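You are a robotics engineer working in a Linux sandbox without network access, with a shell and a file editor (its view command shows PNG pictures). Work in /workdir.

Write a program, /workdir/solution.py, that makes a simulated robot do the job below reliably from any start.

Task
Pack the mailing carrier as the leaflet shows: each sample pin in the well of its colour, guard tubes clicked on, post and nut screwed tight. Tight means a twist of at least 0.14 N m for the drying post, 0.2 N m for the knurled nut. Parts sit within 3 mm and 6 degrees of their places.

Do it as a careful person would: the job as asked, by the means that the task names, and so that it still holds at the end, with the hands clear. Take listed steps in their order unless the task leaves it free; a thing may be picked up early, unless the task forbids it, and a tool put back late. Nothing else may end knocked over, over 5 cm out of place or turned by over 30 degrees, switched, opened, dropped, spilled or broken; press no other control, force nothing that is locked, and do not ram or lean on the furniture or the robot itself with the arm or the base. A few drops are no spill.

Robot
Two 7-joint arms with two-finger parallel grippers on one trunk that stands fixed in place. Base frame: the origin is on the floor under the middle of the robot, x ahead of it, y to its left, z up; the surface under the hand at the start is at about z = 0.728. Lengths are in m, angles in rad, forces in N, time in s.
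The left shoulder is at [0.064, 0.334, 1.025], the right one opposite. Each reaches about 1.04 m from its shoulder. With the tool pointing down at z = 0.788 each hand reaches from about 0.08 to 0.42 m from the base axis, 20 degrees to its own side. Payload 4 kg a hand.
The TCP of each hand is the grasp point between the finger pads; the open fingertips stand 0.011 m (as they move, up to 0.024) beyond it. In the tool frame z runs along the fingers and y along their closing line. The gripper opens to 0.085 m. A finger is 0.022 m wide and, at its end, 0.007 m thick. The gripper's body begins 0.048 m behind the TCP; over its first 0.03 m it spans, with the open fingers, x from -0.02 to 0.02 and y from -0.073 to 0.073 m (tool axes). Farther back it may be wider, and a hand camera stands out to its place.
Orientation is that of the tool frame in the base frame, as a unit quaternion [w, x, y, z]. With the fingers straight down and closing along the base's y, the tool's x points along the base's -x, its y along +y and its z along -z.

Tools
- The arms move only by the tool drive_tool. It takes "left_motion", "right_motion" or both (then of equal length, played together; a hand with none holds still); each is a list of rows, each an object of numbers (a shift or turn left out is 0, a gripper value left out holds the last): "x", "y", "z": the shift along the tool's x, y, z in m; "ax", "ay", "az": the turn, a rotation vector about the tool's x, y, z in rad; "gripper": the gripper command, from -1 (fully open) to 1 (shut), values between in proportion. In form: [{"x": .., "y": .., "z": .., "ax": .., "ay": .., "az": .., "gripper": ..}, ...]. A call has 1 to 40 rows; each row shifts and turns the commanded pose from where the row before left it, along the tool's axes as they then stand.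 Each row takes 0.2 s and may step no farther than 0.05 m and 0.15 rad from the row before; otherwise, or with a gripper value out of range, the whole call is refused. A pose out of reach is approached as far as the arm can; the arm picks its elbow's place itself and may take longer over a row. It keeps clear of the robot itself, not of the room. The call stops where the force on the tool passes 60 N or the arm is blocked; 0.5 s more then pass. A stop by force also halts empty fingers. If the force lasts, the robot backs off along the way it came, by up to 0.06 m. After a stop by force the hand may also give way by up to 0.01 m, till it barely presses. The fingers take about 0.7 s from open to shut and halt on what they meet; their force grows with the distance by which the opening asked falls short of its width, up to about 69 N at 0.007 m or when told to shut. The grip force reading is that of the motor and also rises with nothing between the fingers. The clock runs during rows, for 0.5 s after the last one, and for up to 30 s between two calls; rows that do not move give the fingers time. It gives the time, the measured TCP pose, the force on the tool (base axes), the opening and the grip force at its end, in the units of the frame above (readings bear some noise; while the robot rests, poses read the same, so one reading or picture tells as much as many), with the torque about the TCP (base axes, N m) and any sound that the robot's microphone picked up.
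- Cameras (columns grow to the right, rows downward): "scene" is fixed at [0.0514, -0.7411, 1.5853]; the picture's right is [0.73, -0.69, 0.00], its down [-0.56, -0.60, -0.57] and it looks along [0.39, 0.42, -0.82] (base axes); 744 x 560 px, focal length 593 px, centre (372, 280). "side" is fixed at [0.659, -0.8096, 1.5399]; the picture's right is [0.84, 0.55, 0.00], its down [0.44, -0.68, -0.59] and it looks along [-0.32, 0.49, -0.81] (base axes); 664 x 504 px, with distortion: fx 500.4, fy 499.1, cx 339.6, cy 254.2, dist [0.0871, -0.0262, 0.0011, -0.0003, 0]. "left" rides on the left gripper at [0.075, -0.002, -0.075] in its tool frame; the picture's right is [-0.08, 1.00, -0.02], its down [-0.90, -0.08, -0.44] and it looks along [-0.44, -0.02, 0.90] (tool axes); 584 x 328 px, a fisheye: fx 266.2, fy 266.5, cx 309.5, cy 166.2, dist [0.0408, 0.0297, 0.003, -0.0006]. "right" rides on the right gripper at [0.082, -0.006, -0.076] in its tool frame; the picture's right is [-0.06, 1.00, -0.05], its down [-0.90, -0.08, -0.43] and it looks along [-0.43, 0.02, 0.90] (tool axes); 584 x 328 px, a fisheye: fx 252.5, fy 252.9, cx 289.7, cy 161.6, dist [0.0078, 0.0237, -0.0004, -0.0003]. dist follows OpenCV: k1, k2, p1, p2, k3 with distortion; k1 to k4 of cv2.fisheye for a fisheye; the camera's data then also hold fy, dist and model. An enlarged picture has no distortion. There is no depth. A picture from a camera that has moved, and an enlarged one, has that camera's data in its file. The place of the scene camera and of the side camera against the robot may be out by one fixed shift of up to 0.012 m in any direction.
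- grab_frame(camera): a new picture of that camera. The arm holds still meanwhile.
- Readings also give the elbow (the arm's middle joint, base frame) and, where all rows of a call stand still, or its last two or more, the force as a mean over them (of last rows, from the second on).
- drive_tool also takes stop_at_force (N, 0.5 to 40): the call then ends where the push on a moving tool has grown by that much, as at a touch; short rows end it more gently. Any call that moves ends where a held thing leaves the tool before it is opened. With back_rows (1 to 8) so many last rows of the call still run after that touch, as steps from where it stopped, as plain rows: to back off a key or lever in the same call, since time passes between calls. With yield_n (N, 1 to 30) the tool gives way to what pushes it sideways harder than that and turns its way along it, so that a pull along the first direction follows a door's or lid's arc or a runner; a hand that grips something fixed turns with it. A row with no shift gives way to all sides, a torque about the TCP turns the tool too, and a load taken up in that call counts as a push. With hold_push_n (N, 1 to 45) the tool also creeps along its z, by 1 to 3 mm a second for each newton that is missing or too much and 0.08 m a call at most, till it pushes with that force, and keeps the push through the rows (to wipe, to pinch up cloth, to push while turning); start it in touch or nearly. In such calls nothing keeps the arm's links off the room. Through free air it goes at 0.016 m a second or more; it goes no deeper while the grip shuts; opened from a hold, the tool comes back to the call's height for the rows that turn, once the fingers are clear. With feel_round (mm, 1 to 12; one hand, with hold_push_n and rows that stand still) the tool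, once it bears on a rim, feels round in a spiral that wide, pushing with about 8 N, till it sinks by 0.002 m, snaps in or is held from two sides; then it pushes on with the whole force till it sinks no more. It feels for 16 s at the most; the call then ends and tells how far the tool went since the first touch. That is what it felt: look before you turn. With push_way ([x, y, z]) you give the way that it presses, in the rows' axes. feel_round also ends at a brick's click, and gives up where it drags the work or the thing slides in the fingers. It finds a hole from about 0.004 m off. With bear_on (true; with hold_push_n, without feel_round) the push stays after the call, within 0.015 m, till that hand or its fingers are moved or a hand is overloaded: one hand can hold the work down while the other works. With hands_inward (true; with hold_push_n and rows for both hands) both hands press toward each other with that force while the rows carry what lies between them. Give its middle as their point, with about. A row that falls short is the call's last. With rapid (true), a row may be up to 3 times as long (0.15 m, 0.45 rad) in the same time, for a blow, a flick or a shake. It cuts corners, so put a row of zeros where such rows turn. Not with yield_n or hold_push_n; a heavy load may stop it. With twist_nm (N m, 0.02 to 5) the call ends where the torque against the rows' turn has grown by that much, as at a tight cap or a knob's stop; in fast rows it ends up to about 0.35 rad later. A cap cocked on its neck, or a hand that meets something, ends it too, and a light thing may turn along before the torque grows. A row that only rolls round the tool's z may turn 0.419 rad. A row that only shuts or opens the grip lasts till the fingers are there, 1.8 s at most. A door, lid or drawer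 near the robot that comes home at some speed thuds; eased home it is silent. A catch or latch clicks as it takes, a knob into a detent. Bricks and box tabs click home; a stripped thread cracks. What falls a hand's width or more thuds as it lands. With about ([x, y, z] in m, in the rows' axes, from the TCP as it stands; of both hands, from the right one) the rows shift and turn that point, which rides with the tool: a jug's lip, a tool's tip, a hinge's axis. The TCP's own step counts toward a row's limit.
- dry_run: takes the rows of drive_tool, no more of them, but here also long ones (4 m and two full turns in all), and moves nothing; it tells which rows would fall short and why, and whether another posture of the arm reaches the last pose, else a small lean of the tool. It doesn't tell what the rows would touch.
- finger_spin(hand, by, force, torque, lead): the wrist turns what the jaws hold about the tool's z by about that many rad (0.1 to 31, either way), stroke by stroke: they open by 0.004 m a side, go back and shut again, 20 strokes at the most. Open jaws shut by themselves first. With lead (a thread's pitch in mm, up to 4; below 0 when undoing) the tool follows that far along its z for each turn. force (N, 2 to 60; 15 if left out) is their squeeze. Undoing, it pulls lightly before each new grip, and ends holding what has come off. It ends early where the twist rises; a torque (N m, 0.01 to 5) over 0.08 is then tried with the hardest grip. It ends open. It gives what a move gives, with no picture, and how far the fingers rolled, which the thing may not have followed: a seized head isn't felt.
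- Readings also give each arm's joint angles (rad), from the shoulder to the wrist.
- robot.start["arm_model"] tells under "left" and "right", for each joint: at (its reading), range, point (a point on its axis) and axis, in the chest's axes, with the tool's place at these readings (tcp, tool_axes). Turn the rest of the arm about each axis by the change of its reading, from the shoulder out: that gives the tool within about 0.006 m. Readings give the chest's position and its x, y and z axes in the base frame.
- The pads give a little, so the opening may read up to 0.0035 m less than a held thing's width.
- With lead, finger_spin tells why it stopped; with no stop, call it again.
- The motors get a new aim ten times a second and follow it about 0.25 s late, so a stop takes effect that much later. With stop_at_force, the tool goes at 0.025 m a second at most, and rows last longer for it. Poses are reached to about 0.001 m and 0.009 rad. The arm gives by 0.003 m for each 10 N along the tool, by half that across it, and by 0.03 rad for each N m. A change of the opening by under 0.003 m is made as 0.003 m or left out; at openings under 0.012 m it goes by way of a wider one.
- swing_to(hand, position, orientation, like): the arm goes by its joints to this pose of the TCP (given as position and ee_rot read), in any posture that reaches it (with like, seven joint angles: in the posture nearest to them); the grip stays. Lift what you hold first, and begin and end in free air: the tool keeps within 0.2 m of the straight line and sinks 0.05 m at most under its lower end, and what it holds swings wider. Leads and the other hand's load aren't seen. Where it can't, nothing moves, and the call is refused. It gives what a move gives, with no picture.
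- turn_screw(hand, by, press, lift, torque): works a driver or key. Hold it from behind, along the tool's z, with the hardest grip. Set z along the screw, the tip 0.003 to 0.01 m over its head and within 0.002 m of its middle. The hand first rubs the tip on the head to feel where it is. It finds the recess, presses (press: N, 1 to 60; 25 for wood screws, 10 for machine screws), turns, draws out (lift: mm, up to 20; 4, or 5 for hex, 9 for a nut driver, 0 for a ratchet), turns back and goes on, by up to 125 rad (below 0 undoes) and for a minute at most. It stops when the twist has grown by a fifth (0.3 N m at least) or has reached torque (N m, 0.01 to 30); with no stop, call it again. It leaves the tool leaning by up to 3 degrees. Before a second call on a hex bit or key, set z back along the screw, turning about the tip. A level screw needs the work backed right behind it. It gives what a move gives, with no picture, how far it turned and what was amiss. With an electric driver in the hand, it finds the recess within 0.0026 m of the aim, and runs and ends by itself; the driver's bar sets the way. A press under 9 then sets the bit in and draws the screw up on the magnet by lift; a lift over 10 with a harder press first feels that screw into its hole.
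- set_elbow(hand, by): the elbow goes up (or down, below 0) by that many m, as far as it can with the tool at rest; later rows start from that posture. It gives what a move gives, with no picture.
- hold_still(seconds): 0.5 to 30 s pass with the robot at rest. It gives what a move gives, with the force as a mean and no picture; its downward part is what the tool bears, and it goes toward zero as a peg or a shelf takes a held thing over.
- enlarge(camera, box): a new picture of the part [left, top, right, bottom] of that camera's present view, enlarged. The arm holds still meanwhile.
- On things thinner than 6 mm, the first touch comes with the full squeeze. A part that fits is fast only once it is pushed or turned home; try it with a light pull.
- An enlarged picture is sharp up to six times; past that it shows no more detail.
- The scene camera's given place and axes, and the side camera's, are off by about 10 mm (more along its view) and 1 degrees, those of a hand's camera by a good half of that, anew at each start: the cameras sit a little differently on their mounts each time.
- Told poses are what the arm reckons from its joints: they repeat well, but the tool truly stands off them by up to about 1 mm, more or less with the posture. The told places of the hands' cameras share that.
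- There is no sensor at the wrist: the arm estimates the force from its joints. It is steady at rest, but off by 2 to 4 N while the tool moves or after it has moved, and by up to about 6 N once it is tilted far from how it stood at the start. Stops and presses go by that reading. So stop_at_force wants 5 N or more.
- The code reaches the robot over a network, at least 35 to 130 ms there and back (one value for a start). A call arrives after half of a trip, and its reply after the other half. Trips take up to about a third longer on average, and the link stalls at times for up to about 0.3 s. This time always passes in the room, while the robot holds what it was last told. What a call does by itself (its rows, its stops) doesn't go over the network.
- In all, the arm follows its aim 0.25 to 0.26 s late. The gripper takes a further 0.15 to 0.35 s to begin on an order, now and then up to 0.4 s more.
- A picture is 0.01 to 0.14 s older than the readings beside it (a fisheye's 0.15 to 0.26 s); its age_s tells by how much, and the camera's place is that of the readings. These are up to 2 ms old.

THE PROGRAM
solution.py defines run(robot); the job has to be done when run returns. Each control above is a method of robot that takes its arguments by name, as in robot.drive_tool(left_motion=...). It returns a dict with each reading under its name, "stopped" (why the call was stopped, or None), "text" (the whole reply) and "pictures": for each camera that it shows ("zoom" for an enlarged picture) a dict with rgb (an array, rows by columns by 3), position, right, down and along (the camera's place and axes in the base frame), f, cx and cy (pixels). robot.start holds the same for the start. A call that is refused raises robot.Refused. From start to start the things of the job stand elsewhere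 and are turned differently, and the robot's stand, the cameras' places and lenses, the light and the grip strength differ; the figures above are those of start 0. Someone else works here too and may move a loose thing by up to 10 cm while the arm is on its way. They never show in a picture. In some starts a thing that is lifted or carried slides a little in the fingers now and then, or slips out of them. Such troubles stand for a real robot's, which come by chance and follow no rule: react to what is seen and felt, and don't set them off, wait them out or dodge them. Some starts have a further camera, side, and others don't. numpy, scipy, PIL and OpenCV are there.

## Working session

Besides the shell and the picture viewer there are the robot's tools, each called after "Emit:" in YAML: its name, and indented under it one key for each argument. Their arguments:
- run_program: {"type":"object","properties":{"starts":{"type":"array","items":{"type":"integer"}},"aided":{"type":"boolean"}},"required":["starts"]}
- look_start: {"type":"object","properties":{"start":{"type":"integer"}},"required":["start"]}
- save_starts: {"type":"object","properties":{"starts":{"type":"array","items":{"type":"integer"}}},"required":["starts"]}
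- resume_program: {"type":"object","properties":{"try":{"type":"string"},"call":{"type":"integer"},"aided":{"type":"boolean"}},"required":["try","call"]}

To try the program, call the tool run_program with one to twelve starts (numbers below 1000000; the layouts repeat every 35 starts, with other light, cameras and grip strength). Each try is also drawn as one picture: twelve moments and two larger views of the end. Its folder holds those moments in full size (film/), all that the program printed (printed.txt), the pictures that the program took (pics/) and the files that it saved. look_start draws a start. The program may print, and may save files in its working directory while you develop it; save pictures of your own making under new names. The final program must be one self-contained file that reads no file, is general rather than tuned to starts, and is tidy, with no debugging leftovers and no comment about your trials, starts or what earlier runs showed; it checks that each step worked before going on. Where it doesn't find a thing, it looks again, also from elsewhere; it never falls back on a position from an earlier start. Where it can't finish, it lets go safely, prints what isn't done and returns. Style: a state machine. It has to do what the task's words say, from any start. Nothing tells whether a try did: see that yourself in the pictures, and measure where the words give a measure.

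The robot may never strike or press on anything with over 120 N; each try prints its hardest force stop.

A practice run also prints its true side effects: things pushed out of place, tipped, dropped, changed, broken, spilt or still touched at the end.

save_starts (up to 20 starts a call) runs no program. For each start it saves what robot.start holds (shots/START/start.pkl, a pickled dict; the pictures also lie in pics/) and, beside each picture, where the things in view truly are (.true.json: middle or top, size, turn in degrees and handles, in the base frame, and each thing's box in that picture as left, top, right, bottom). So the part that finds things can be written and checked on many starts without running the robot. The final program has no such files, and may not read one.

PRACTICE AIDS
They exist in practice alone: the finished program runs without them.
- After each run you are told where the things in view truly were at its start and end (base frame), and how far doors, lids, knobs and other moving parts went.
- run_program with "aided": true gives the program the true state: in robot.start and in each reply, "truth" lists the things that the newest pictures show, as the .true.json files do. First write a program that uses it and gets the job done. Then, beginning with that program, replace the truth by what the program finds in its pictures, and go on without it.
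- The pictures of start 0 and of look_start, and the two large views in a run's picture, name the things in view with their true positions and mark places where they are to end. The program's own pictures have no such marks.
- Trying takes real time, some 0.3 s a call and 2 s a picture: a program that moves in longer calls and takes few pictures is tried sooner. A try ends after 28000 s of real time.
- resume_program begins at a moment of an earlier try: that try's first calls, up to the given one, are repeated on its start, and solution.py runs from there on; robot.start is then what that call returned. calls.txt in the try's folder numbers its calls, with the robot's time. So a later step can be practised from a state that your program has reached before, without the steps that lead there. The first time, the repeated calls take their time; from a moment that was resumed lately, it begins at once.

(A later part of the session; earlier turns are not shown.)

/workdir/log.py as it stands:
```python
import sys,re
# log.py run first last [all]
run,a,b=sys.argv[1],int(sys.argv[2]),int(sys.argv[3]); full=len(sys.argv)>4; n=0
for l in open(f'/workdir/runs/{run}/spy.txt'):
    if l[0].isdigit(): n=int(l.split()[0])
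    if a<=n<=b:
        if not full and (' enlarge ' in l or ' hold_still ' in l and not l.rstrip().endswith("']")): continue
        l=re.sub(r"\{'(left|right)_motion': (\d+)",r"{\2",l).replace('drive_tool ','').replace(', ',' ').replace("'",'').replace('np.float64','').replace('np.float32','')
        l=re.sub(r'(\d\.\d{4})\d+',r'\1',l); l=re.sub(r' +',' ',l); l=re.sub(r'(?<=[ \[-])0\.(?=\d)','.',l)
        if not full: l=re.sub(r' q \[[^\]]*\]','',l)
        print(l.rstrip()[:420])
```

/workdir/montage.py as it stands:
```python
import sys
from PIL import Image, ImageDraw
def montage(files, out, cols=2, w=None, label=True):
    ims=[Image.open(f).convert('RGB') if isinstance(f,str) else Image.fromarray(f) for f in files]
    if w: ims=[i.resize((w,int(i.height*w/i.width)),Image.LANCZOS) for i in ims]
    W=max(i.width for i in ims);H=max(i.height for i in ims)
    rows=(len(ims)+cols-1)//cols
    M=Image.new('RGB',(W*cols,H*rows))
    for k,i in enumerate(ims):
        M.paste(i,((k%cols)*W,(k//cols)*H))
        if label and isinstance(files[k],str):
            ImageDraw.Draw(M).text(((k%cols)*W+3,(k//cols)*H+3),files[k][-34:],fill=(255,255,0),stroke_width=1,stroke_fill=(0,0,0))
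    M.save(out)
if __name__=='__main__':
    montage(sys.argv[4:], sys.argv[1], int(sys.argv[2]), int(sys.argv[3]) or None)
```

```bash
cd /workdir && cat hooks.py exp.py dev.py showfits.py astray.py edit.py
```

```text
# ---- dev hooks ----
import pickle, time, traceback
np.set_printoptions(precision=4, suppress=True, linewidth=200)
PICS = []
_look = Arm.look
def _logged_look(self, point, radius):
    pic = _look(self, point, radius)
    if pic is not None:
        d = {k: v for k, v in pic.data.items() if k != 'rgb'}
        PICS.append(dict(n=self.robot.last_zoom, side=self.side, data=d, cam=(pic.camera.p, pic.camera.R), tool=(pic.tool.p, pic.tool.R), opening=float(self.opening), point=point, radius=radius,
                         by=[f.name for f in traceback.extract_stack()[-5:-1]]))
        pic.n = self.robot.last_zoom
    return pic
Arm.look = _logged_look
class Spy:
    def __init__(s, robot):
        s._r = robot; s.start = robot.start; s.Refused = robot.Refused; s.n = 0; s.t = 0; s.real = {}; s.log = open('spy.txt', 'w'); s.last_zoom = 0; s.truth = robot.start.get('truth')
    def __getattr__(s, name):
        def call(**kw):
            t = time.time(); s.n += 1
            try: r = getattr(s._r, name)(**kw)
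            except s.Refused as e:
                print(s.n, name, 'REFUSED', e, file=s.log, flush=True); raise
            s.real[name] = s.real.get(name, 0) + time.time() - t; s.t = r.get('time', s.t)
            if r.get('truth'): s.truth = r['truth']
            if 'zoom' in r['pictures']: s.last_zoom += 1
            h = kw.get('hand') or kw.get('camera') or ('left' if 'left_motion' in kw else 'right')
            by = [f.name for f in traceback.extract_stack()[-7:-2] if f.name not in ('drive', 'move', '_logged_look', 'wrapper', 'run', 'main', 'settle', 'go', '<module>', '_run_code')][-3:]
            args = {k: (len(v) if k.endswith('motion') else v) for k, v in kw.items() if k not in ('hand', 'camera', 'like', 'orientation')}
            if h + '_position' in r:
                extra = [l for l in r['text'].split('\n') if not l.startswith(('left_', 'right_', 'chest', 'time', 'truth')) and 'joints allow' not in l]
                info = f"p {r[h+'_position']} F {r[h+'_force']} M {r[h+'_moment']} w {r[h+'_opening']} {r[h+'_finger_force']} q {np.round(r[h+'_joint angles'],1).tolist()} {extra or ''}"
            else: info = f'pic {s.last_zoom}'
            print(s.n, s.t, '/'.join(by), name, h[0], args, info, file=s.log, flush=True)
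            return r
        return call
def finish_dev(robot, t0, extra=None):
    pickle.dump((PICS, extra), open('pics.pkl', 'wb'))
    print('real', round(time.time() - t0), {k: round(v) for k, v in robot.real.items()}, 'cpu', round(time.process_time()))

SPY = None
def DEBUG(*a):
    print('   #', *[np.round(x, 2) if isinstance(x, (float, np.ndarray, np.floating)) else x for x in a], file=SPY.log, flush=True)
FITS = []
_fit_pose = fit_pose
def fit_pose(picture, shape, guess, play, axes=np.eye(3), **kw):
    f = _fit_pose(picture, shape, guess, play, axes, **kw)
    st = [x.name for x in traceback.extract_stack()]
    if 'scan' not in st and 'spot_carrier' not in st and picture is not None:
        by = [n for n in st if hasattr(Packer, n)][-1]
        d = (f.pose.outward(shape.middle) - guess.outward(shape.middle)) @ axes / MM
        if all(g['n'] != picture.n or g['support'] < f.support - 0.03 for g in FITS[-30:]):
            DEBUG('fit', by, 'pic', picture.n, 'sup', f.support, 'shown', f.shown, 'moved', d, 'deg', angle_between(f.pose.axis, guess.axis) / DEG)
        FITS.append(dict(n=picture.n, by=by, lathes=[(l.outside, l.bore, l.at) for l in shape.lathes], pose=(f.pose.p, f.pose.R), guess=(guess.p, guess.R), support=f.support))
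    return f
_plan = Planner.plan
def _logged_plan(self, part, *a):
    t = time.process_time(); p = _plan(self, part, *a)
    DEBUG('plan', part.kind, part.well, np.round(part.middle * 1e3), part.pose.axis, p and f"{p.grip.arm.side} tilt {round(np.arcsin(p.grip.tool.R[2,0]) / DEG)} w {round(p.grip.opening * 1e3)} cost {p.grip.cost:.1f} {p.cost:.1f} to {np.round(p.goal.p, 3).tolist()}", 'cpu', time.process_time() - t)
    return p
Planner.plan = _logged_plan
_scan = Survey.scan
def scan(self, *a):
    def names(): return {(p.kind[0:2] + str('' if p.well is None else p.well), bool(p.support), tuple(np.round(p.middle * 1e3).astype(int).tolist()), round(p.support, 2)) for p in self.cell.parts}
    def only(A, B): return [(x[0], x[2], x[3]) for x in A if not any(x[:2] == y[:2] and length(np.subtract(x[2], y[2])) < 8 for y in B)]
    A = names(); _scan(self, *a); B = names()
    if only(A, B) or only(B, A): DEBUG('scan pic', SPY.last_zoom, 'gone', only(A, B), 'new', only(B, A), 'missing', self.missing())
Survey.scan = scan
_sb = Setback.__init__
def _sb_init(self, text):
    DEBUG('SETBACK', text); Exception.__init__(self, f'[{SPY.n}] {text}')
Setback.__init__ = _sb_init
import io
class _Out(pickle.Pickler):
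    def persistent_id(s, o):
        if isinstance(o, Spy): return 'SPY'
        if isinstance(o, type) and globals().get(o.__name__) is o and o.__module__ == Pose.__module__: return o.__name__
class _In(pickle.Unpickler):
    def persistent_load(s, k): return globals()[k]
def _keep(name):
    inner = getattr(Packer, name)
    def state(self):
        if SPY.n: _Out(open(f'state_{SPY.n}.pkl', 'wb')).dump((self, name))
        if SPY.t > LIMIT: raise RuntimeError('time limit')
        DEBUG('STATE', name)
        return inner(self)
    state.__name__ = name
    setattr(Packer, name, state)
for _n in ('approach', 'align', 'recover'): _keep(_n)
LIMIT, RESUME = 2900, None
def run(robot):
    global SPY
    t0 = time.time(); SPY = Spy(robot)
    if RESUME:
        import base64, zlib
        SPY.n = RESUME[0]; P, name = _In(io.BytesIO(zlib.decompress(base64.b64decode(RESUME[1])))).load()
        P.find_base = getattr(P, name)
    else: P = Packer(SPY)
    try: main(P)
    except Exception: print(traceback.format_exc())
    c = P.cell
    print('sim', SPY.t, 'calls', SPY.n, end=' ')
    finish_dev(SPY, t0, P.survey and dict(scale=P.planner.mm / MM, base=(c.carrier.pose.p, c.carrier.pose.R), table=c.table, fits=FITS, edges=P.survey.edges, sheet=P.survey.sheet,
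        hues=list(P.survey.hues.values()), parts=[(p.kind, p.well, p.pose.p, p.pose.R) for p in c.parts], free=P.planner.free_places))
def main(P): P.run()

# ---- experiment: let parts fall on purpose, to practise the recovery ----
_drive = Arm.drive
DROPS = None
def _dropping(self, rows, **options):
    global DROPS, RNG
    if DROPS is None:
        RNG = np.random.default_rng(int(abs(SPY.start['left_position'][0] + 7 * SPY.start['right_position'][1]) * 1e4) + SEED)
        DROPS = {'pin': [int(RNG.integers(0, 6))], 'tube': [int(RNG.integers(0, 6)), int(RNG.integers(7, 13))], str(RNG.choice(['washer', 'nut', 'washer', 'nut', 'post', 'cover'])): [0]}
    names = [f.name for f in traceback.extract_stack()]
    if self.load and 'carry' in names and 'go' in names and 'park' not in names and len(rows) > 3:
        kind = self.load.kind
        due = 0 in DROPS.get(kind, [])
        DROPS[kind] = [n - 1 for n in DROPS.get(kind, [])]
        if due:
            k = len(rows) - int(RNG.integers(1, 4)) if RNG.random() < 0.6 else int(RNG.integers(1, len(rows)))
            w = float(self.opening)
            _drive(self, rows[:k] + [self.grip_row(w + 0.012)] + [{}] * 3 + [self.grip_row(w - 0.0075)])
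            r = SPY.grab_frame(camera='scene'); SPY.grab_frame(camera=self.side)
            T = [t for t in (r.get('truth') or []) if kind in t['name']]
            t = min(T, key=lambda t: length(flat(np.array(t['centre']) - self.tool.p)), default=None)
            DEBUG('DROP', kind, 'from', self.tool.p * 1e3, 'truth', t and {k: t[k] for k in ('centre', 'tilt') if k in t})
            self.reply = dict(self.reply, stopped='dropped on purpose')
            return False
    return _drive(self, rows, **options)
Arm.drive = _dropping
SEED = 1
LIMIT = 4000
# ---- one tube is stood on its cap on purpose ----
FLIP = {'on': None}
_plan2 = Planner.plan
def _flip_plan(self, part, *a):
    if FLIP['on'] is None and part.kind == 'tube': FLIP['on'] = bool(RNG.random() < 0.6)
    if not (FLIP['on'] and part.kind == 'tube' and part.pose.lying): return _plan2(self, part, *a)
    true = part.pose; part.pose = true @ Pose(UP * part.shape.height, UPSIDE_DOWN[0])
    try: return _plan2(self, part, *a)
    finally: part.pose = true
Planner.plan = _flip_plan
_sd = Packer.set_down
def set_down(self):
    r = _sd(self); part = self.plan.part
    if FLIP['on'] and part.kind == 'tube' and part.pose.axis[2] < -0.7:
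        FLIP['on'] = False; part.support = 0.0; DEBUG('DROP capdown', part.middle * 1e3)
    return r
Packer.set_down = set_down
_me = mouth_evidence
def mouth_evidence(picture, tube, pose):
    e = _me(picture, tube, pose)
    key = (picture.n, pose.upright, *np.round(pose.p[:2] / 0.03))
    if key not in FLIP: FLIP[key] = 1; DEBUG('mouth', picture.n, np.round(pose.outward(tube.middle) * 1e3), pose.upright, 100 * e)
    return e
import glob, pickle, sys, time
for _f in sorted(glob.glob('/workdir/src/*.py')): exec(compile(open(_f).read(), _f, 'exec'))
from montage import montage
np.set_printoptions(precision=3,suppress=True,linewidth=200)
def draw(pic, items, text='', up=1):
    im=cv2.resize((255*(pic.rgb/255.)**0.7).astype(np.uint8),None,fx=up,fy=up,interpolation=cv2.INTER_CUBIC)
    for shape,pose in items:
        fin=max(0.3*MM/pic.pixel_size(pose.p),1.5)
        m=match_edges(pic,shape,pose,(),fin)
        if m is None: continue
        for u,o,d in zip(pic.pixels(m[0]),m[2],m[3]):
            cv2.circle(im,tuple(np.round(((u+.5)*up-.5)*16).astype(int).tolist()),14,(0,255,0) if d>0 and abs(o)<0.6 else (255,0,255),-1,cv2.LINE_AA,4)
    cv2.putText(im,text,(5,24),0,0.8,(0,0,0),4); cv2.putText(im,text,(5,24),0,0.8,(255,255,0),2)
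    return im
from PIL import Image
import os
def load(run):
    if isinstance(run,int): run='/workdir/runs/'+('006_start1' if run==1 else f'007_start{run}')
    P,extra=pickle.load(open(run+'/pics.pkl','rb'))
    files=sorted(glob.glob(run+'/pics/*_zoom.png'),key=lambda f:int(os.path.basename(f).split('_')[0]))
    out=[]
    for m in P:
        if m['n']>len(files): break
        d=dict(m['data']); d['rgb']=np.array(Image.open(files[m['n']-1]).convert('RGB'))
        cam,tool=Pose(*m['cam']),Pose(*m['tool'])
        pic=Picture(d,cam,tool,hand_boxes(m['opening'],tool.inward(cam.p))[:9]); pic.meta=m; pic.n=m['n']; pic.file=files[m['n']-1]
        out.append(pic)
    return out,extra
def draw_map(x, size=520):
    B=x['base'][0]; im=np.zeros((size,size,3),np.uint8); k=size*1.0
    uv=lambda p:(int(size*.43-(p[1]-B[1])*k),int(size*.5-(p[0]-B[0])*k))
    for p in x['sheet']: cv2.circle(im,uv(p),0,(120,0,120),-1)
    pts=x['edges']
    for p in pts[np.argsort(pts[:,2])]:
        h=(p[2]-B[2])*1e3
        col=(60,60,60) if h<-8 else (160,160,160) if h<4 else (0,120,255) if h<12.5 else (0,255,255) if h<22 else (0,255,0) if h<50 else (255,255,0) if h<120 else (255,120,0) if h<200 else (255,0,0)
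        cv2.circle(im,uv(p),1,col,-1)
    for kind,well,p,R in x['parts']+[('base',None,*x['base'])]:
        sh=SHAPES.get(kind,SHAPES['pin']).scaled(x['scale'])
        cv2.polylines(im,[cv2.convexHull(np.array([uv(q) for q in Pose(p,R).outward(sh.skin)]))],True,(255,255,255),1)
        cv2.putText(im,kind[0]+('' if well is None else str(well)),uv(p+[0,-.018,0]),0,.4,(255,150,150),1)
    return im
# showfits.py run out n1 n2 ... : pictures with their last fit drawn
exec(open('/workdir/dev.py').read())
run=sys.argv[1]; pics,x=load('/workdir/runs/'+run); byn={p.n:p for p in pics}
ims=[]
for a in sys.argv[3:]:
    raw=a.endswith('r'); n=int(a.rstrip('r')); p=byn[n]
    fs=[f for f in x['fits'] if f['n']==n and not raw]
    items=[]; t=f"{n} {p.meta['by'][-1]}"
    if fs:
        f=max(fs,key=lambda f:f['support']); t+=f" {f['support']:.2f}"
        items=[(Shape(*[Lathe(*l,scale=1.0) for l in f['lathes']]),Pose(*f['pose']))]
    ims.append(draw(p,items,t))
cols=min(len(ims),int(sys.argv[2])); montage(ims,'/workdir/tmp/fits.png',cols,1320//cols if cols>2 else 560)
import sys,re,glob,ast
for d in sorted(glob.glob('runs/'+sys.argv[1]+'*')):
    last={}
    for l in open(d+'/spy.txt'):
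        m=re.match(r'(\d+) (\S+) (\S*) (drive_tool|swing_to|set_elbow) (l|r) .* p (\[[^\]]*\]).* q (\[[^\]]*\])(.*)',l)
        if not m: continue
        q=ast.literal_eval(m[7]); h=m[5]; p=last.get(h,q)
        bad=lambda q: abs(q[4])>1.8 or abs(q[2])>1.4
        cross=p[5]*q[5]<0
        if bad(q)!=bad(p) or (m[4]!='set_elbow' and 'out of reach' in m[8]) or m[4]=='swing_to' or (len(sys.argv)>2 and cross):
            print(d[5:],m[1],m[3],m[4][:5],h,p,'->',q,'X' if cross else '',m[8][40:150])
        last[h]=q
def _p(path): return '/workdir/'+(path if '.' in path else f'src/{path}.py')
def sub(path, old, new, count=1):
    path=_p(path); s=open(path).read(); assert old in s, (path, old[:60]); open(path,'w').write(s.replace(old,new,count))
def between(path, a, b, new):
    path=_p(path); s=open(path).read(); i=s.index(a); j=s.index(b,i) if b else len(s); open(path,'w').write(s[:i]+new+s[j:])
```

```bash
cd /workdir && head -c 1500 runs/015_start39/printed.txt; echo; python3 log.py 015_start39 300 378 | cut -c1-260
```

```text
insert: [349] the pin does not go onto its seat
insert: [374] the pin does not go onto its seat
insert: [399] the pin does not go onto its seat
insert: [470] the pin does not go onto its seat
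carry: [514] dropped on purpose
approach: [528] the pin is not where it was
approach: [541] the pin is not where it was
approach: [554] the pin is not where it was
approach: [567] the pin is not where it was
approach: [580] the pin is not where it was
approach: [593] the pin is not where it was
approach: [606] the pin is not where it was
approach: [619] the pin is not where it was
approach: [632] the pin is not where it was
approach: [645] the pin is not where it was
approach: [658] the pin is not where it was
approach: [671] the pin is not where it was
approach: [684] the pin is not where it was
not done: pin, pin, tube, tube, tube, tube, tube, tube, post, cover, washer, nut
sim 1043.3 calls 686 real 2404 {'drive_tool': 544, 'hold_still': 163, 'enlarge': 271, 'set_elbow': 6, 'grab_frame': 1} cpu 397

300 442.5 state/align/_dropping l {5} p [.5904 -.0398 .8079] F [-.1 1.8 1.7] M [-.18 .1 -.01] w .0223 35.2
 # fit measure_load pic 135 sup .82 shown .94 moved [-.04 -.01 .05] deg .05
 # fit measure_carrier pic 136 sup .83 shown .56 moved [-.01 .17 -.37] deg .0
304 444.8 state/align/_dropping l {1} p [.5908 -.04 .8015] F [-.2 .3 2.3] M [.11 .07 -.02] w .0223 35.4
305 448.0 insert/_dropping l {13 stop_at_force: 8} p [.5907 -.0398 .7901] F [-1.2 2.3 6.6] M [-.06 .01 -.11] w .0223 35.0
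 # fit measure_load pic 137 sup .8 shown .94 moved [ .06 -.01 -.04] deg .14
 # fit measure_carrier pic 138 sup .85 shown .43 moved [-.12 -.11 0. ] deg .0
 # inserted pin [.21 .05 .29]
309 450.8 check/let_go/_dropping l {1} p [.5909 -.0399 .7878] F [.3 1.8 2.7] M [-.05 .05 .0] w .0352 .1
310 452.4 check/rise/_dropping l {5} p [.5911 -.0398 .8384] F [2.0 2.3 .7] M [-.3 .34 -.28] w .0352 .1
 # fit measure_carrier pic 139 sup .78 shown .78 moved [.04 .12 .24] deg .0
 # fit measure_fitted pic 140 sup .92 shown .96 moved [ .3 -.03 .28] deg .25
 # fitted pin [.37 .04 .28] .25 .92 carrier [563.45 -3.13 734.56] 6.79 .78
 # plan pin 4 [ 530. -149. 755.] [0. 0. 1.] left tilt 0 w 35 cost .7 1.6 to [.546 -.045 .79] cpu .6
314 458.6 look_down/travel/_dropping l {5} p [.4923 -.1267 .9325] F [1.1 2.0 .5] M [-.26 .08 -.32] w .0852 .1
 # plan pin 4 [ 530. -150. 757.] [-0. -0. 1.] left tilt 0 w 35 cost .8 1.8 to [.546 -.045 .79] cpu .69
 # STATE approach
317 464.9 approach/travel/_dropping l {5} p [.5288 -.1495 .8406] F [.4 1.8 2.1] M [-.24 .13 -.18] w .0343 .0
 # fit approach pic 142 sup .87 shown 1.0 moved [-.19 -.11 .05] deg .0
 # plan pin 4 [ 529. -150. 757.] [-0. 0. 1.] left tilt 0 w 35 cost .8 1.7 to [.546 -.045 .79] cpu .3
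320 467.3 take/travel/_dropping l {1} p [.5297 -.1502 .8391] F [.0 1.3 2.1] M [-.22 .04 -.08] w .0343 .0
321 468.5 take/_dropping l {3} p [.5293 -.15 .7996] F [.4 1.7 2.4] M [-.18 -.02 -.12] w .0343 .1
 # fit take pic 143 sup .94 shown 1.0 moved [-.26 .1 -.19] deg .0
324 471.7 take/_dropping l {7 stop_at_force: 7} p [.5294 -.1499 .7699] F [-.6 .8 2.2] M [-.08 -.18 -.01] w .0343 .1
325 472.7 close_fingers/grip/_dropping l {1} p [.5291 -.1499 .7696] F [.2 -.1 1.0] M [.09 -.02 -.05] w .0223 34.3
326 474.1 carry/rise/_dropping l {4} p [.5291 -.1495 .8097] F [.7 1.5 .1] M [-.09 .16 -.26] w .0223 34.6
 # fit measure_load pic 144 sup .82 shown .94 moved [-.13 -.48 -.18] deg .28
 # plan pin 4 [ 530. -149. 797.] [-0. -0. 1.] left tilt 0 w 35 cost .8 1.7 to [.546 -.045 .79] cpu .04
329 478.1 carry/travel/_dropping l {11} p [.5459 -.0443 .8476] F [.1 1.7 .9] M [-.12 -.04 -.22] w .0223 35.3
 # STATE align
 # fit measure_load pic 145 sup .84 shown .95 moved [ .05 .09 -.08] deg .15
 # fit measure_carrier pic 146 sup .8 shown .99 moved [ .22 -.06 .05] deg .0
333 481.3 state/align/_dropping l {5} p [.5459 -.0447 .8077] F [.5 1.2 5.1] M [.07 .18 -.17] w .0223 35.9
 # fit measure_load pic 147 sup .84 shown .94 moved [ .03 -.03 -.02] deg .03
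 # fit measure_carrier pic 148 sup .79 shown .9 moved [-.08 .08 -.29] deg .0
337 483.6 state/align/_dropping l {1} p [.5454 -.0453 .8019] F [-1.4 1.6 3.9] M [-.01 -.3 -.07] w .0223 36.3
338 486.7 insert/_dropping l {13 stop_at_force: 8} p [.5456 -.0456 .7975] F [-1.3 1.6 3.5] M [.01 -.18 -.06] w .0223 36.2 ["stopped in row 13 (left hand): the force on the tool changed by as much as was asked; the commanded pose now lies on the rows line as fa
 # fit measure_load pic 149 sup .82 shown .94 moved [ .07 -.01 -.08] deg .11
 # fit measure_carrier pic 150 sup .8 shown .87 moved [ .1 -.32 .37] deg .0
 # inserted pin [ .16 -.19 7.53]
342 489.8 insert/_dropping l {5 stop_at_force: 11} p [.5458 -.0454 .798] F [-1.6 1.8 3.6] M [.02 -.16 -.14] w .0223 36.4 ["stopped in row 5 (left hand): the force on the tool changed by as much as was asked; the commanded pose now lies on the rows line as far 
 # fit measure_load pic 151 sup .83 shown .94 moved [-.04 -0. .1 ] deg .1
 # fit measure_carrier pic 152 sup .79 shown .87 moved [.03 .03 .12] deg .0
 # inserted pin [.3 .37 7.73]
346 493.2 insert/_dropping l {5 stop_at_force: 15} p [.546 -.0445 .7984] F [-2.7 1.8 2.8] M [-.01 -.29 -.15] w .0223 35.8 ["stopped in row 5 (left hand): the force on the tool changed by as much as was asked; the commanded pose now lies on the rows line as far
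 # fit measure_load pic 153 sup .85 shown .94 moved [ .03 .01 -.06] deg .07
 # fit measure_carrier pic 154 sup .81 shown .87 moved [-.22 .01 -.15] deg .0
 # inserted pin [.32 .12 7.74]
 # SETBACK the pin does not go onto its seat
 # STATE recover
350 496.3 recover/rise/_dropping l {4} p [.5464 -.0449 .838] F [.7 1.5 -.6] M [-.23 .09 -.19] w .0223 35.8
351 497.8 carry/rise/_dropping l {4} p [.5464 -.045 .8782] F [.3 2.1 .4] M [-.25 -.04 -.18] w .0223 36.2
 # fit measure_load pic 155 sup .83 shown .94 moved [-.06 -.01 .09] deg .1
 # plan pin 4 [546. -44. 865.] [-0. -0. 1.] left tilt 0 w 35 cost .8 1.7 to [.545 -.046 .79] cpu .04
354 500.2 carry/travel/_dropping l {2} p [.545 -.0462 .8473] F [.6 1.0 2.5] M [.01 .11 -.09] w .0223 36.1
 # STATE align
 # fit measure_load pic 156 sup .83 shown .94 moved [ .03 .01 -.04] deg .05
 # fit measure_carrier pic 157 sup .81 shown .99 moved [.23 .33 .06] deg .0
358 503.5 state/align/_dropping l {6} p [.5458 -.0448 .8075] F [.5 .3 2.8] M [.1 .15 -.06] w .0223 35.8
 # fit measure_load pic 158 sup .84 shown .94 moved [-0. -0. .03] deg .01
 # fit measure_carrier pic 159 sup .78 shown .9 moved [ .11 -.45 -.33] deg .0
362 505.9 state/align/_dropping l {1} p [.5467 -.0451 .8018] F [1.9 1.0 2.4] M [-.05 .29 -.06] w .0223 35.1
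363 509.0 insert/_dropping l {13 stop_at_force: 8} p [.5457 -.0455 .7976] F [.6 1.0 .8] M [-.01 .01 .0] w .0223 35.6 ["stopped in row 12 (left hand): the force on the tool changed by as much as was asked; the commanded pose now lies on the rows line as far alo
 # fit measure_load pic 160 sup .81 shown .94 moved [ .11 0. -.12] deg .04
 # fit measure_carrier pic 161 sup .79 shown .87 moved [-.03 .04 .25] deg .0
 # inserted pin [ .33 -.17 7.62]
367 512.1 insert/_dropping l {5 stop_at_force: 11} p [.5456 -.0452 .7974] F [-.2 1.1 1.9] M [-.06 -.06 .04] w .0223 35.7 ["stopped in row 5 (left hand): the force on the tool changed by as much as was asked; the commanded pose now lies on the rows line as far 
 # fit measure_load pic 162 sup .85 shown .94 moved [-.01 0. .02] deg .11
 # fit measure_carrier pic 163 sup .8 shown .87 moved [-.32 .2 .11] deg .0
 # inserted pin [ .03 -.17 7.36]
371 515.5 insert/_dropping l {5 stop_at_force: 15} p [.5456 -.0456 .7978] F [-1.0 1.3 .9] M [-.07 -.07 -.01] w .0223 35.9 ["stopped in row 5 (left hand): the force on the tool changed by as much as was asked; the commanded pose now lies on the rows line as far
 # fit measure_load pic 164 sup .82 shown .94 moved [-.01 -0. .02] deg .01
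 # fit measure_carrier pic 165 sup .79 shown .87 moved [ .24 .01 -.03] deg .0
 # inserted pin [ .31 -.26 7.6 ]
 # SETBACK the pin does not go onto its seat
 # STATE recover
375 518.4 recover/rise/_dropping l {4} p [.5463 -.0449 .838] F [-.5 2.0 .3] M [-.24 -.1 -.18] w .0223 35.8
376 519.8 carry/rise/_dropping l {4} p [.5461 -.0453 .8779] F [-.4 2.1 .6] M [-.24 .01 -.25] w .0223 36.0
 # fit measure_load pic 166 sup .8 shown .94 moved [-.07 0. .08] deg .12
 # plan pin 4 [546. -45. 864.] [-.01 -0. 1. ] left tilt 1 w 35 cost .8 1.7 to [.546 -.045 .79] cpu .05
```

```bash
cd /workdir && python3 log.py 015_start39 385 512 | grep -E "insert|fitted|SETB|plan" | sed 's/\["stopped in row/[S/' | cut -c1-150; echo; grep -h "# inserted pin" runs/01[2-5]_*/spy.txt | sed 's/.*\[//;s/\]//' | awk '{printf "%d ", $3+0.5} END {print ""}'
```

```text
388 530.9 insert/_dropping l {13 stop_at_force: 8} p [.5459 -.0456 .7976] F [-.9 2.4 2.8] M [-.12 .03 -.14] w .0223 35.6 [S 12 (left hand): the force 
 # inserted pin [ .22 -.26 7.45]
392 534.1 insert/_dropping l {5 stop_at_force: 11} p [.5458 -.0453 .7973] F [1.4 2.0 1.2] M [-.06 .25 -.06] w .0223 35.7 [S 5 (left hand): the force o
 # inserted pin [ .12 -.17 7.41]
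396 537.6 insert/_dropping l {5 stop_at_force: 15} p [.5458 -.0456 .7972] F [.7 .9 2.1] M [.05 .25 -.13] w .0223 35.6 [S 5 (left hand): the force on t
 # inserted pin [ .13 -.18 7.53]
 # SETBACK the pin does not go onto its seat
 # plan pin 4 [547. -45. 865.] [-0. -0. 1.] left tilt 0 w 35 cost .8 1.7 to [.546 -.045 .791] cpu .04
413 552.9 insert/_dropping l {13 stop_at_force: 8} p [.5459 -.0455 .7902] F [-1.2 .2 6.9] M [.0 -.08 -.11] w .0223 35.6
 # inserted pin [ .12 -.16 0. ]
 # fit measure_fitted pic 185 sup .96 shown .95 moved [ .19 -.21 .1 ] deg .31
 # fitted pin [ .31 -.24 .1 ] .31 .96 carrier [563.84 -3.21 734.45] 6.79 .75
 # plan pin 2 [589. 200. 757.] [ 0. -0. 1.] left tilt 0 w 35 cost .7 1.6 to [.537 .033 .79] cpu .49
 # plan pin 2 [589. 200. 758.] [ 0. -0. 1.] left tilt 0 w 35 cost .9 1.8 to [.537 .033 .79] cpu .51
 # plan pin 2 [589. 200. 756.] [-0. -0. 1.] left tilt 0 w 35 cost .9 1.8 to [.537 .033 .79] cpu .43
 # plan pin 2 [588. 200. 795.] [-0. -0. 1.] left tilt 0 w 35 cost .9 1.7 to [.537 .033 .79] cpu .06
459 608.6 insert/_dropping l {13 stop_at_force: 8} p [.5368 .0323 .797] F [.7 1.8 2.9] M [-.21 .14 -.07] w .0223 38.3 [S 12 (left hand): the force on 
 # inserted pin [ .3 -.14 7.41]
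463 611.8 insert/_dropping l {5 stop_at_force: 11} p [.5369 .0323 .7974] F [.2 2.3 3.1] M [-.19 .05 -.13] w .0223 37.4 [S 5 (left hand): the force on 
 # inserted pin [ .64 -.19 7.79]
467 615.2 insert/_dropping l {5 stop_at_force: 15} p [.5375 .0325 .7981] F [.9 3.3 3.5] M [-.3 .2 -.1] w .0223 38.3 [S 5 (left hand): the force on the
 # inserted pin [.47 .85 7.84]
 # SETBACK the pin does not go onto its seat
 # plan pin 2 [537. 34. 865.] [.01 0. 1. ] left tilt -1 w 35 cost .9 1.8 to [.537 .032 .79] cpu .06
484 631.3 insert/_dropping l {14 stop_at_force: 8} p [.5369 .0325 .7971] F [-.7 .9 1.6] M [.04 -.17 .02] w .0223 38.0 [S 13 (left hand): the force on 
 # inserted pin [ .13 -.18 7.41]
488 634.5 insert/_dropping l {5 stop_at_force: 11} p [.5369 .0327 .7902] F [-.8 1.8 6.9] M [-.15 -.11 -.03] w .0223 38.1
 # inserted pin [ .01 .49 -.14]
 # fit measure_fitted pic 217 sup .93 shown .95 moved [.25 .21 .44] deg .25
 # fitted pin [.34 .25 .44] .25 .93 carrier [563.89 -3.34 734.41] 6.74 .75
 # plan pin 3 [459. 225. 754.] [-0. -0. 1.] left tilt 0 w 35 cost .7 1.7 to [.519 -.009 .79] cpu .62
 # plan pin 3 [460. 225. 756.] [ 0. -0. 1.] left tilt 0 w 35 cost .9 1.9 to [.519 -.009 .79] cpu .66
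 # plan pin 3 [460. 225. 756.] [-0. -0. 1.] left tilt 0 w 35 cost .9 1.9 to [.519 -.009 .79] cpu .37
 # plan pin 3 [460. 225. 796.] [ 0. -0. 1.] left tilt 0 w 35 cost .9 1.9 to [.519 -.009 .79] cpu .05

0 0 0 8 9 0 0 0 0 7 0 1 7 0 8 7 0 8 0 8 0 8 0 0 0 7 0 7 8 0 0 0 0 7 6 0 0 0 8 0 0 0 0 8 0 8 0 0 1 0 0 0 8 1 0 7 0 7 8 0 0 0 0 0 0 0 0 0 8 0 0 8 0 0 0 0 0 0 0 0 8 0 0 8 8 8 8 7 8 7 7 8 0 7 8 8 7 0 0 8 0 8 0 0 8 8 0 7 7 0 0 8 7 7 8 0 0 8 7 7 0 8 8 0 0 8 7 0 0 29 30 30 0 0 0 0 0 8 0 0 0 7 7 1 
```

```bash
cd /workdir && grep -m1 "^338 " runs/015_start39/spy.txt | cut -c150-900; python3 showfits.py 015_start39 3 149r 150r 150
```

```text
 w 0.0223 36.2 q [0.7, 1.0, 0.1, 1.2, -0.1, 1.0, -0.7] ["stopped in row 13 (left hand): the force on the tool changed by as much as was asked; the commanded pose now lies on the row's line, as far along as the tool got"]
```

View /workdir/tmp/fits.png

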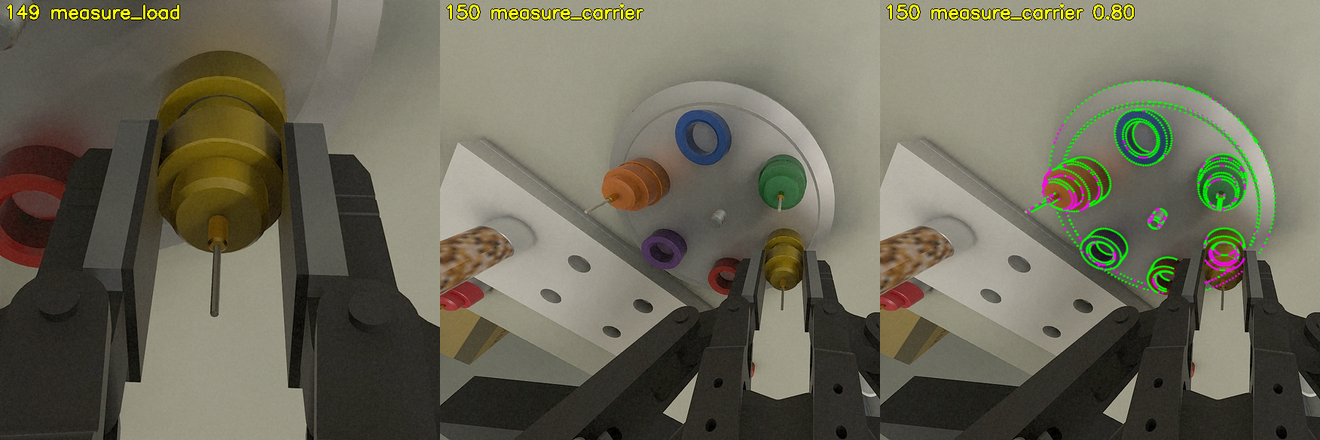

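```bash
cd /workdir && for s in 35:594 39:528 40:328 41:414 44:221 45:283; do n=${s%:*}; c=${s#*:}; echo "== $n"; python3 log.py 015_start$n $((c-45)) $c | grep -E "DROP|SETB|scan pic|# plan|fit approach" | tail -7 | cut -c1-230; done
```

```text
== 35
 # scan pic 262 gone [(pi1 (497 -198 782) .0)] new [(pi1 (495 -195 786) .82)] missing 0
 # plan pin 1 [ 495. -195. 786.] [.03 .08 1. ] right tilt -3 w 35 cost .9 1.8 to [.495 -.196 .784] cpu .59
 # plan pin 1 [ 495. -194. 784.] [-0. 0. 1.] right tilt 0 w 35 cost .6 1.5 to [.495 -.196 .784] cpu .6
 # fit approach pic 264 sup .15 shown 1.0 moved [3.25 .38 2.6 ] deg .0
 # fit approach pic 264 sup .19 shown 1.0 moved [-.44 -.34 -1.65] deg 7.39
 # fit approach pic 264 sup .32 shown 1.0 moved [2.44 1.1 4.95] deg .0
 # SETBACK the pin is not where it was
== 39
 # scan pic 222 gone [(pi3 (520 47 757) .0)] new [(pi3 (519 -5 790) .63)] missing 0
 # plan pin 3 [519. -5. 790.] [-0. 0. 1.] left tilt 0 w 35 cost .7 1.7 to [.519 -.009 .79] cpu .7
 # scan pic 223 gone [(pi3 (519 -5 790) .63)] new [(pi3 (519 -5 790) .0)] missing 1
 # scan pic 224 gone [(pi3 (519 -5 790) .0)] new [(pi3 (518 -10 789) .7)] missing 0
 # plan pin 3 [518. -10. 789.] [-0. -0. 1.] left tilt 0 w 35 cost .7 1.7 to [.519 -.009 .79] cpu .7
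 # fit approach pic 225 sup .17 shown 1.0 moved [ .5 -.66 .78] deg .0
 # SETBACK the pin is not where it was
== 40
 # scan pic 136 gone [(pi1 (662 -47 777) .69) (pi0 (699 -65 774) .7) (pi2 (629 -69 778) .7) (pi3 (631 -110 777) .62)] new [(pi1 (662 -47 777) .0)] missing 1
 # scan pic 137 gone [(pi1 (662 -47 777) .0)] new [(pi1 (664 -46 777) .76)] missing 0
 # plan pin 1 [664. -46. 777.] [-.1 0. 1. ] right tilt 5 w 34 cost .9 1.8 to [.665 -.046 .776] cpu .62
 # plan pin 1 [664. -46. 777.] [-.06 .07 1. ] right tilt 1 w 34 cost 1.0 2.0 to [.665 -.046 .776] cpu .54
 # fit approach pic 139 sup .11 shown 1.0 moved [-.53 .14 .52] deg .0
 # fit approach pic 139 sup .16 shown 1.0 moved [2.06 1.52 2.84] deg .0
 # SETBACK the pin is not where it was
== 41
 # scan pic 164 gone [(pi1 (659 93 795) .67)] new [(pi1 (659 93 795) .0)] missing 1
 # scan pic 165 gone [(pi1 (659 93 795) .0)] new [(pi1 (661 94 793) .65)] missing 0
 # plan pin 1 [661. 94. 793.] [-0. -0. 1.] left tilt 0 w 35 cost .8 1.8 to [.664 .094 .794] cpu .4
 # fit approach pic 166 sup .14 shown 1.0 moved [ .07 -.83 .27] deg .0
 # fit approach pic 166 sup .18 shown 1.0 moved [ 2.1 -.61 2.44] deg .0
 # fit approach pic 166 sup .21 shown 1.0 moved [2.16 .49 3.66] deg 4.2
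 # SETBACK the pin is not where it was
== 44
 # scan pic 81 gone [(pi0 (683 204 785) .66)] new [(pi0 (683 204 785) .0)] missing 1
 # scan pic 83 gone [(pi0 (683 204 785) .0)] new [(pi0 (683 204 771) .66)] missing 0
 # plan pin 0 [683. 204. 771.] [0. 0. 1.] left tilt 0 w 36 cost 1.0 1.9 to [.682 .207 .782] cpu .39
 # fit approach pic 84 sup .19 shown .97 moved [ 1.8 -2.22 -.63] deg .0
 # fit approach pic 84 sup .42 shown 1.0 moved [ 1.89 -5.32 5.47] deg .0
 # fit approach pic 84 sup .51 shown 1.0 moved [ .19 -.22 .23] deg 1.25
 # SETBACK the pin is not where it was
== 45
 # scan pic 103 gone [(pi0 (524 57 751) .0)] new [(pi0 (514 7 785) .69) (pi0 (521 77 738) .67)] missing 0
 # plan pin 0 [514. 7. 785.] [-0. -0. 1.] left tilt 0 w 34 cost .7 1.6 to [.517 .008 .785] cpu .49
 # scan pic 104 gone [(pi0 (514 7 785) .69) (pi0 (521 77 738) .67)] new [(pi0 (514 7 785) .0) (pi0 (521 77 738) .0)] missing 1
 # scan pic 105 gone [(pi0 (514 7 785) .0) (pi0 (521 77 738) .0)] new [(pi0 (519 8 783) .68)] missing 0
 # plan pin 0 [519. 8. 783.] [0. 0. 1.] left tilt 0 w 34 cost .7 1.7 to [.517 .008 .785] cpu .49
 # fit approach pic 106 sup .16 shown 1.0 moved [ 1.09 -2.35 4.31] deg .0
 # SETBACK the pin is not where it was
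```

```bash
cd /workdir && grep -h "# DROP" runs/015_start*/spy.txt | cut -c1-150; for s in 35 38 39 40 41 43 44 45 46; do echo "== $s"; awk '/# DROP pin/{f=1} f&&/enlarge/{n++; printf "%s:%s ", $NF, $3} n>=8{exit}' runs/015_start$s/spy.txt; echo; done
```

```text
   # DROP pin from [ 440.1 -238.7  827.1] truth {'centre': [0.424, -0.251, 0.748], 'tilt': 97}
   # DROP pin from [592.4  19.8 847.7] truth {'centre': [0.59, 0.021, 0.762], 'tilt': 0}
   # DROP tube from [ 619.9 -146.3  867.4] truth {'centre': [0.624, -0.144, 0.8], 'tilt': 0}
   # DROP tube from [ 543.  -109.   864.3] truth {'centre': [0.577, -0.14, 0.799], 'tilt': 0}
   # DROP cover from [ 617.4  -99.3 1040.8] truth {'centre': [0.647, -0.091, 0.825], 'tilt': 32}
   # DROP pin from [ 523.9 -169.9  823.5] truth {'centre': [0.593, -0.101, 0.747], 'tilt': 90}
   # DROP tube from [485.9  21.1 812.8] truth {'centre': [0.512, -0.076, 0.747], 'tilt': 90}
   # DROP tube from [ 531.2 -129.8  799.2] truth {'centre': [0.519, -0.1, 0.747], 'tilt': 90}
   # DROP nut from [ 690.4 -201.7  856.7] truth None
   # DROP pin from [619.5  65.9 836.9] truth {'centre': [0.611, 0.073, 0.76], 'tilt': 68}
   # DROP pin from [519.9  47.1 861.9] truth {'centre': [0.536, 0.033, 0.777], 'tilt': 0}
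   # DROP pin from [ 579.  -128.   807.5] truth {'centre': [0.539, -0.129, 0.732], 'tilt': 90}
   # DROP pin from [662.  121.1 849.7] truth {'centre': [0.625, 0.071, 0.781], 'tilt': 0}
   # DROP pin from [624.8  -8.8 814.1] truth {'centre': [0.631, -0.001, 0.766], 'tilt': 0}
   # DROP tube from [493.  -22.  814.8] truth {'centre': [0.451, -0.083, 0.735], 'tilt': 90}
   # DROP tube from [550.2 -13.4 853.4] truth {'centre': [0.618, -0.031, 0.781], 'tilt': 0}
   # DROP pin from [ 649.  -109.2  853.4] truth {'centre': [0.656, -0.134, 0.773], 'tilt': 113}
   # DROP pin from [698.3 193.7 838. ] truth {'centre': [0.609, 0.166, 0.771], 'tilt': 0}
   # DROP pin from [525.   56.4 841.2] truth {'centre': [0.522, 0.077, 0.74], 'tilt': 90}
   # DROP pin from [436.9 149.4 813.4] truth {'centre': [0.44, 0.211, 0.745], 'tilt': 90}
== 35
80:scan/scan/look 81:scan/scan/look 82:scan/scan/look 83:scan/scan/look 84:scan/scan/look 85:scan/scan/look 86:scan/scan/look 87:scan/scan/look 
== 38
89:scan/scan/look 90:scan/scan/look 91:scan/scan/look 92:scan/scan/look 93:scan/scan/look 94:scan/scan/look 95:approach/confirm/look 96:take/look 
== 39
222:scan/scan/look 223:scan/scan/look 224:scan/scan/look 225:approach/confirm/look 226:scan/scan/look 227:scan/scan/look 228:scan/scan/look 229:approach/confirm/look 
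== 40
125:scan/scan/look 126:scan/scan/look 127:approach/confirm/look 128:take/look 129:carry/measure_load/look 130:align/measure_load/look 131:align/measure_carrier/look 132:find_carrier/look 
== 41
161:scan/scan/look 162:scan/scan/look 163:scan/scan/look 164:scan/scan/look 165:scan/scan/look 166:approach/confirm/look 167:scan/scan/look 168:scan/scan/look 
== 43
77:scan/scan/look 78:scan/scan/look 79:scan/scan/look 80:approach/confirm/look 81:take/look 82:carry/measure_load/look 83:align/measure_load/look 84:align/measure_carrier/look 
== 44
79:scan/scan/look 80:scan/scan/look 81:scan/scan/look 82:scan/scan/look 83:scan/scan/look 84:approach/confirm/look 85:scan/scan/look 86:scan/scan/look 
== 45
101:scan/scan/look 102:scan/scan/look 103:scan/scan/look 104:scan/scan/look 105:scan/scan/look 106:approach/confirm/look 107:scan/scan/look 108:scan/scan/look 
== 46
118:scan/scan/look 119:scan/scan/look 120:scan/scan/look 121:scan/scan/look 122:scan/scan/look 123:scan/scan/look 124:scan/scan/look 125:scan/scan/look 
```

```bash
cd /workdir && cat > showraw.py <<'E'
# showraw.py cols run:n run:n ... -> tmp/fits.png
exec(open('/workdir/dev.py').read())
ims=[]
for a in sys.argv[2:]:
    r,n=a.split(':'); r=r if '_' in r else '015_start'+r
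    files=sorted(glob.glob(f'/workdir/runs/{r}/pics/*_zoom.png'),key=lambda f:int(os.path.basename(f).split('_')[0]))
    im=(255*(np.array(Image.open(files[int(n)-1]).convert('RGB'))/255.)**0.7).astype(np.uint8)
    cv2.putText(im,a,(5,24),0,0.9,(0,0,0),4); cv2.putText(im,a,(5,24),0,0.9,(255,255,0),2); ims.append(im)
cols=int(sys.argv[1]); montage(ims,'/workdir/tmp/fits.png',cols,1400//cols if cols>2 else 584)
E
python3 showraw.py 4 35:80 38:89 39:222 40:125 41:161 43:77 44:79 45:101 46:118 40:127 38:95 43:80
```

```text
(no output)
```

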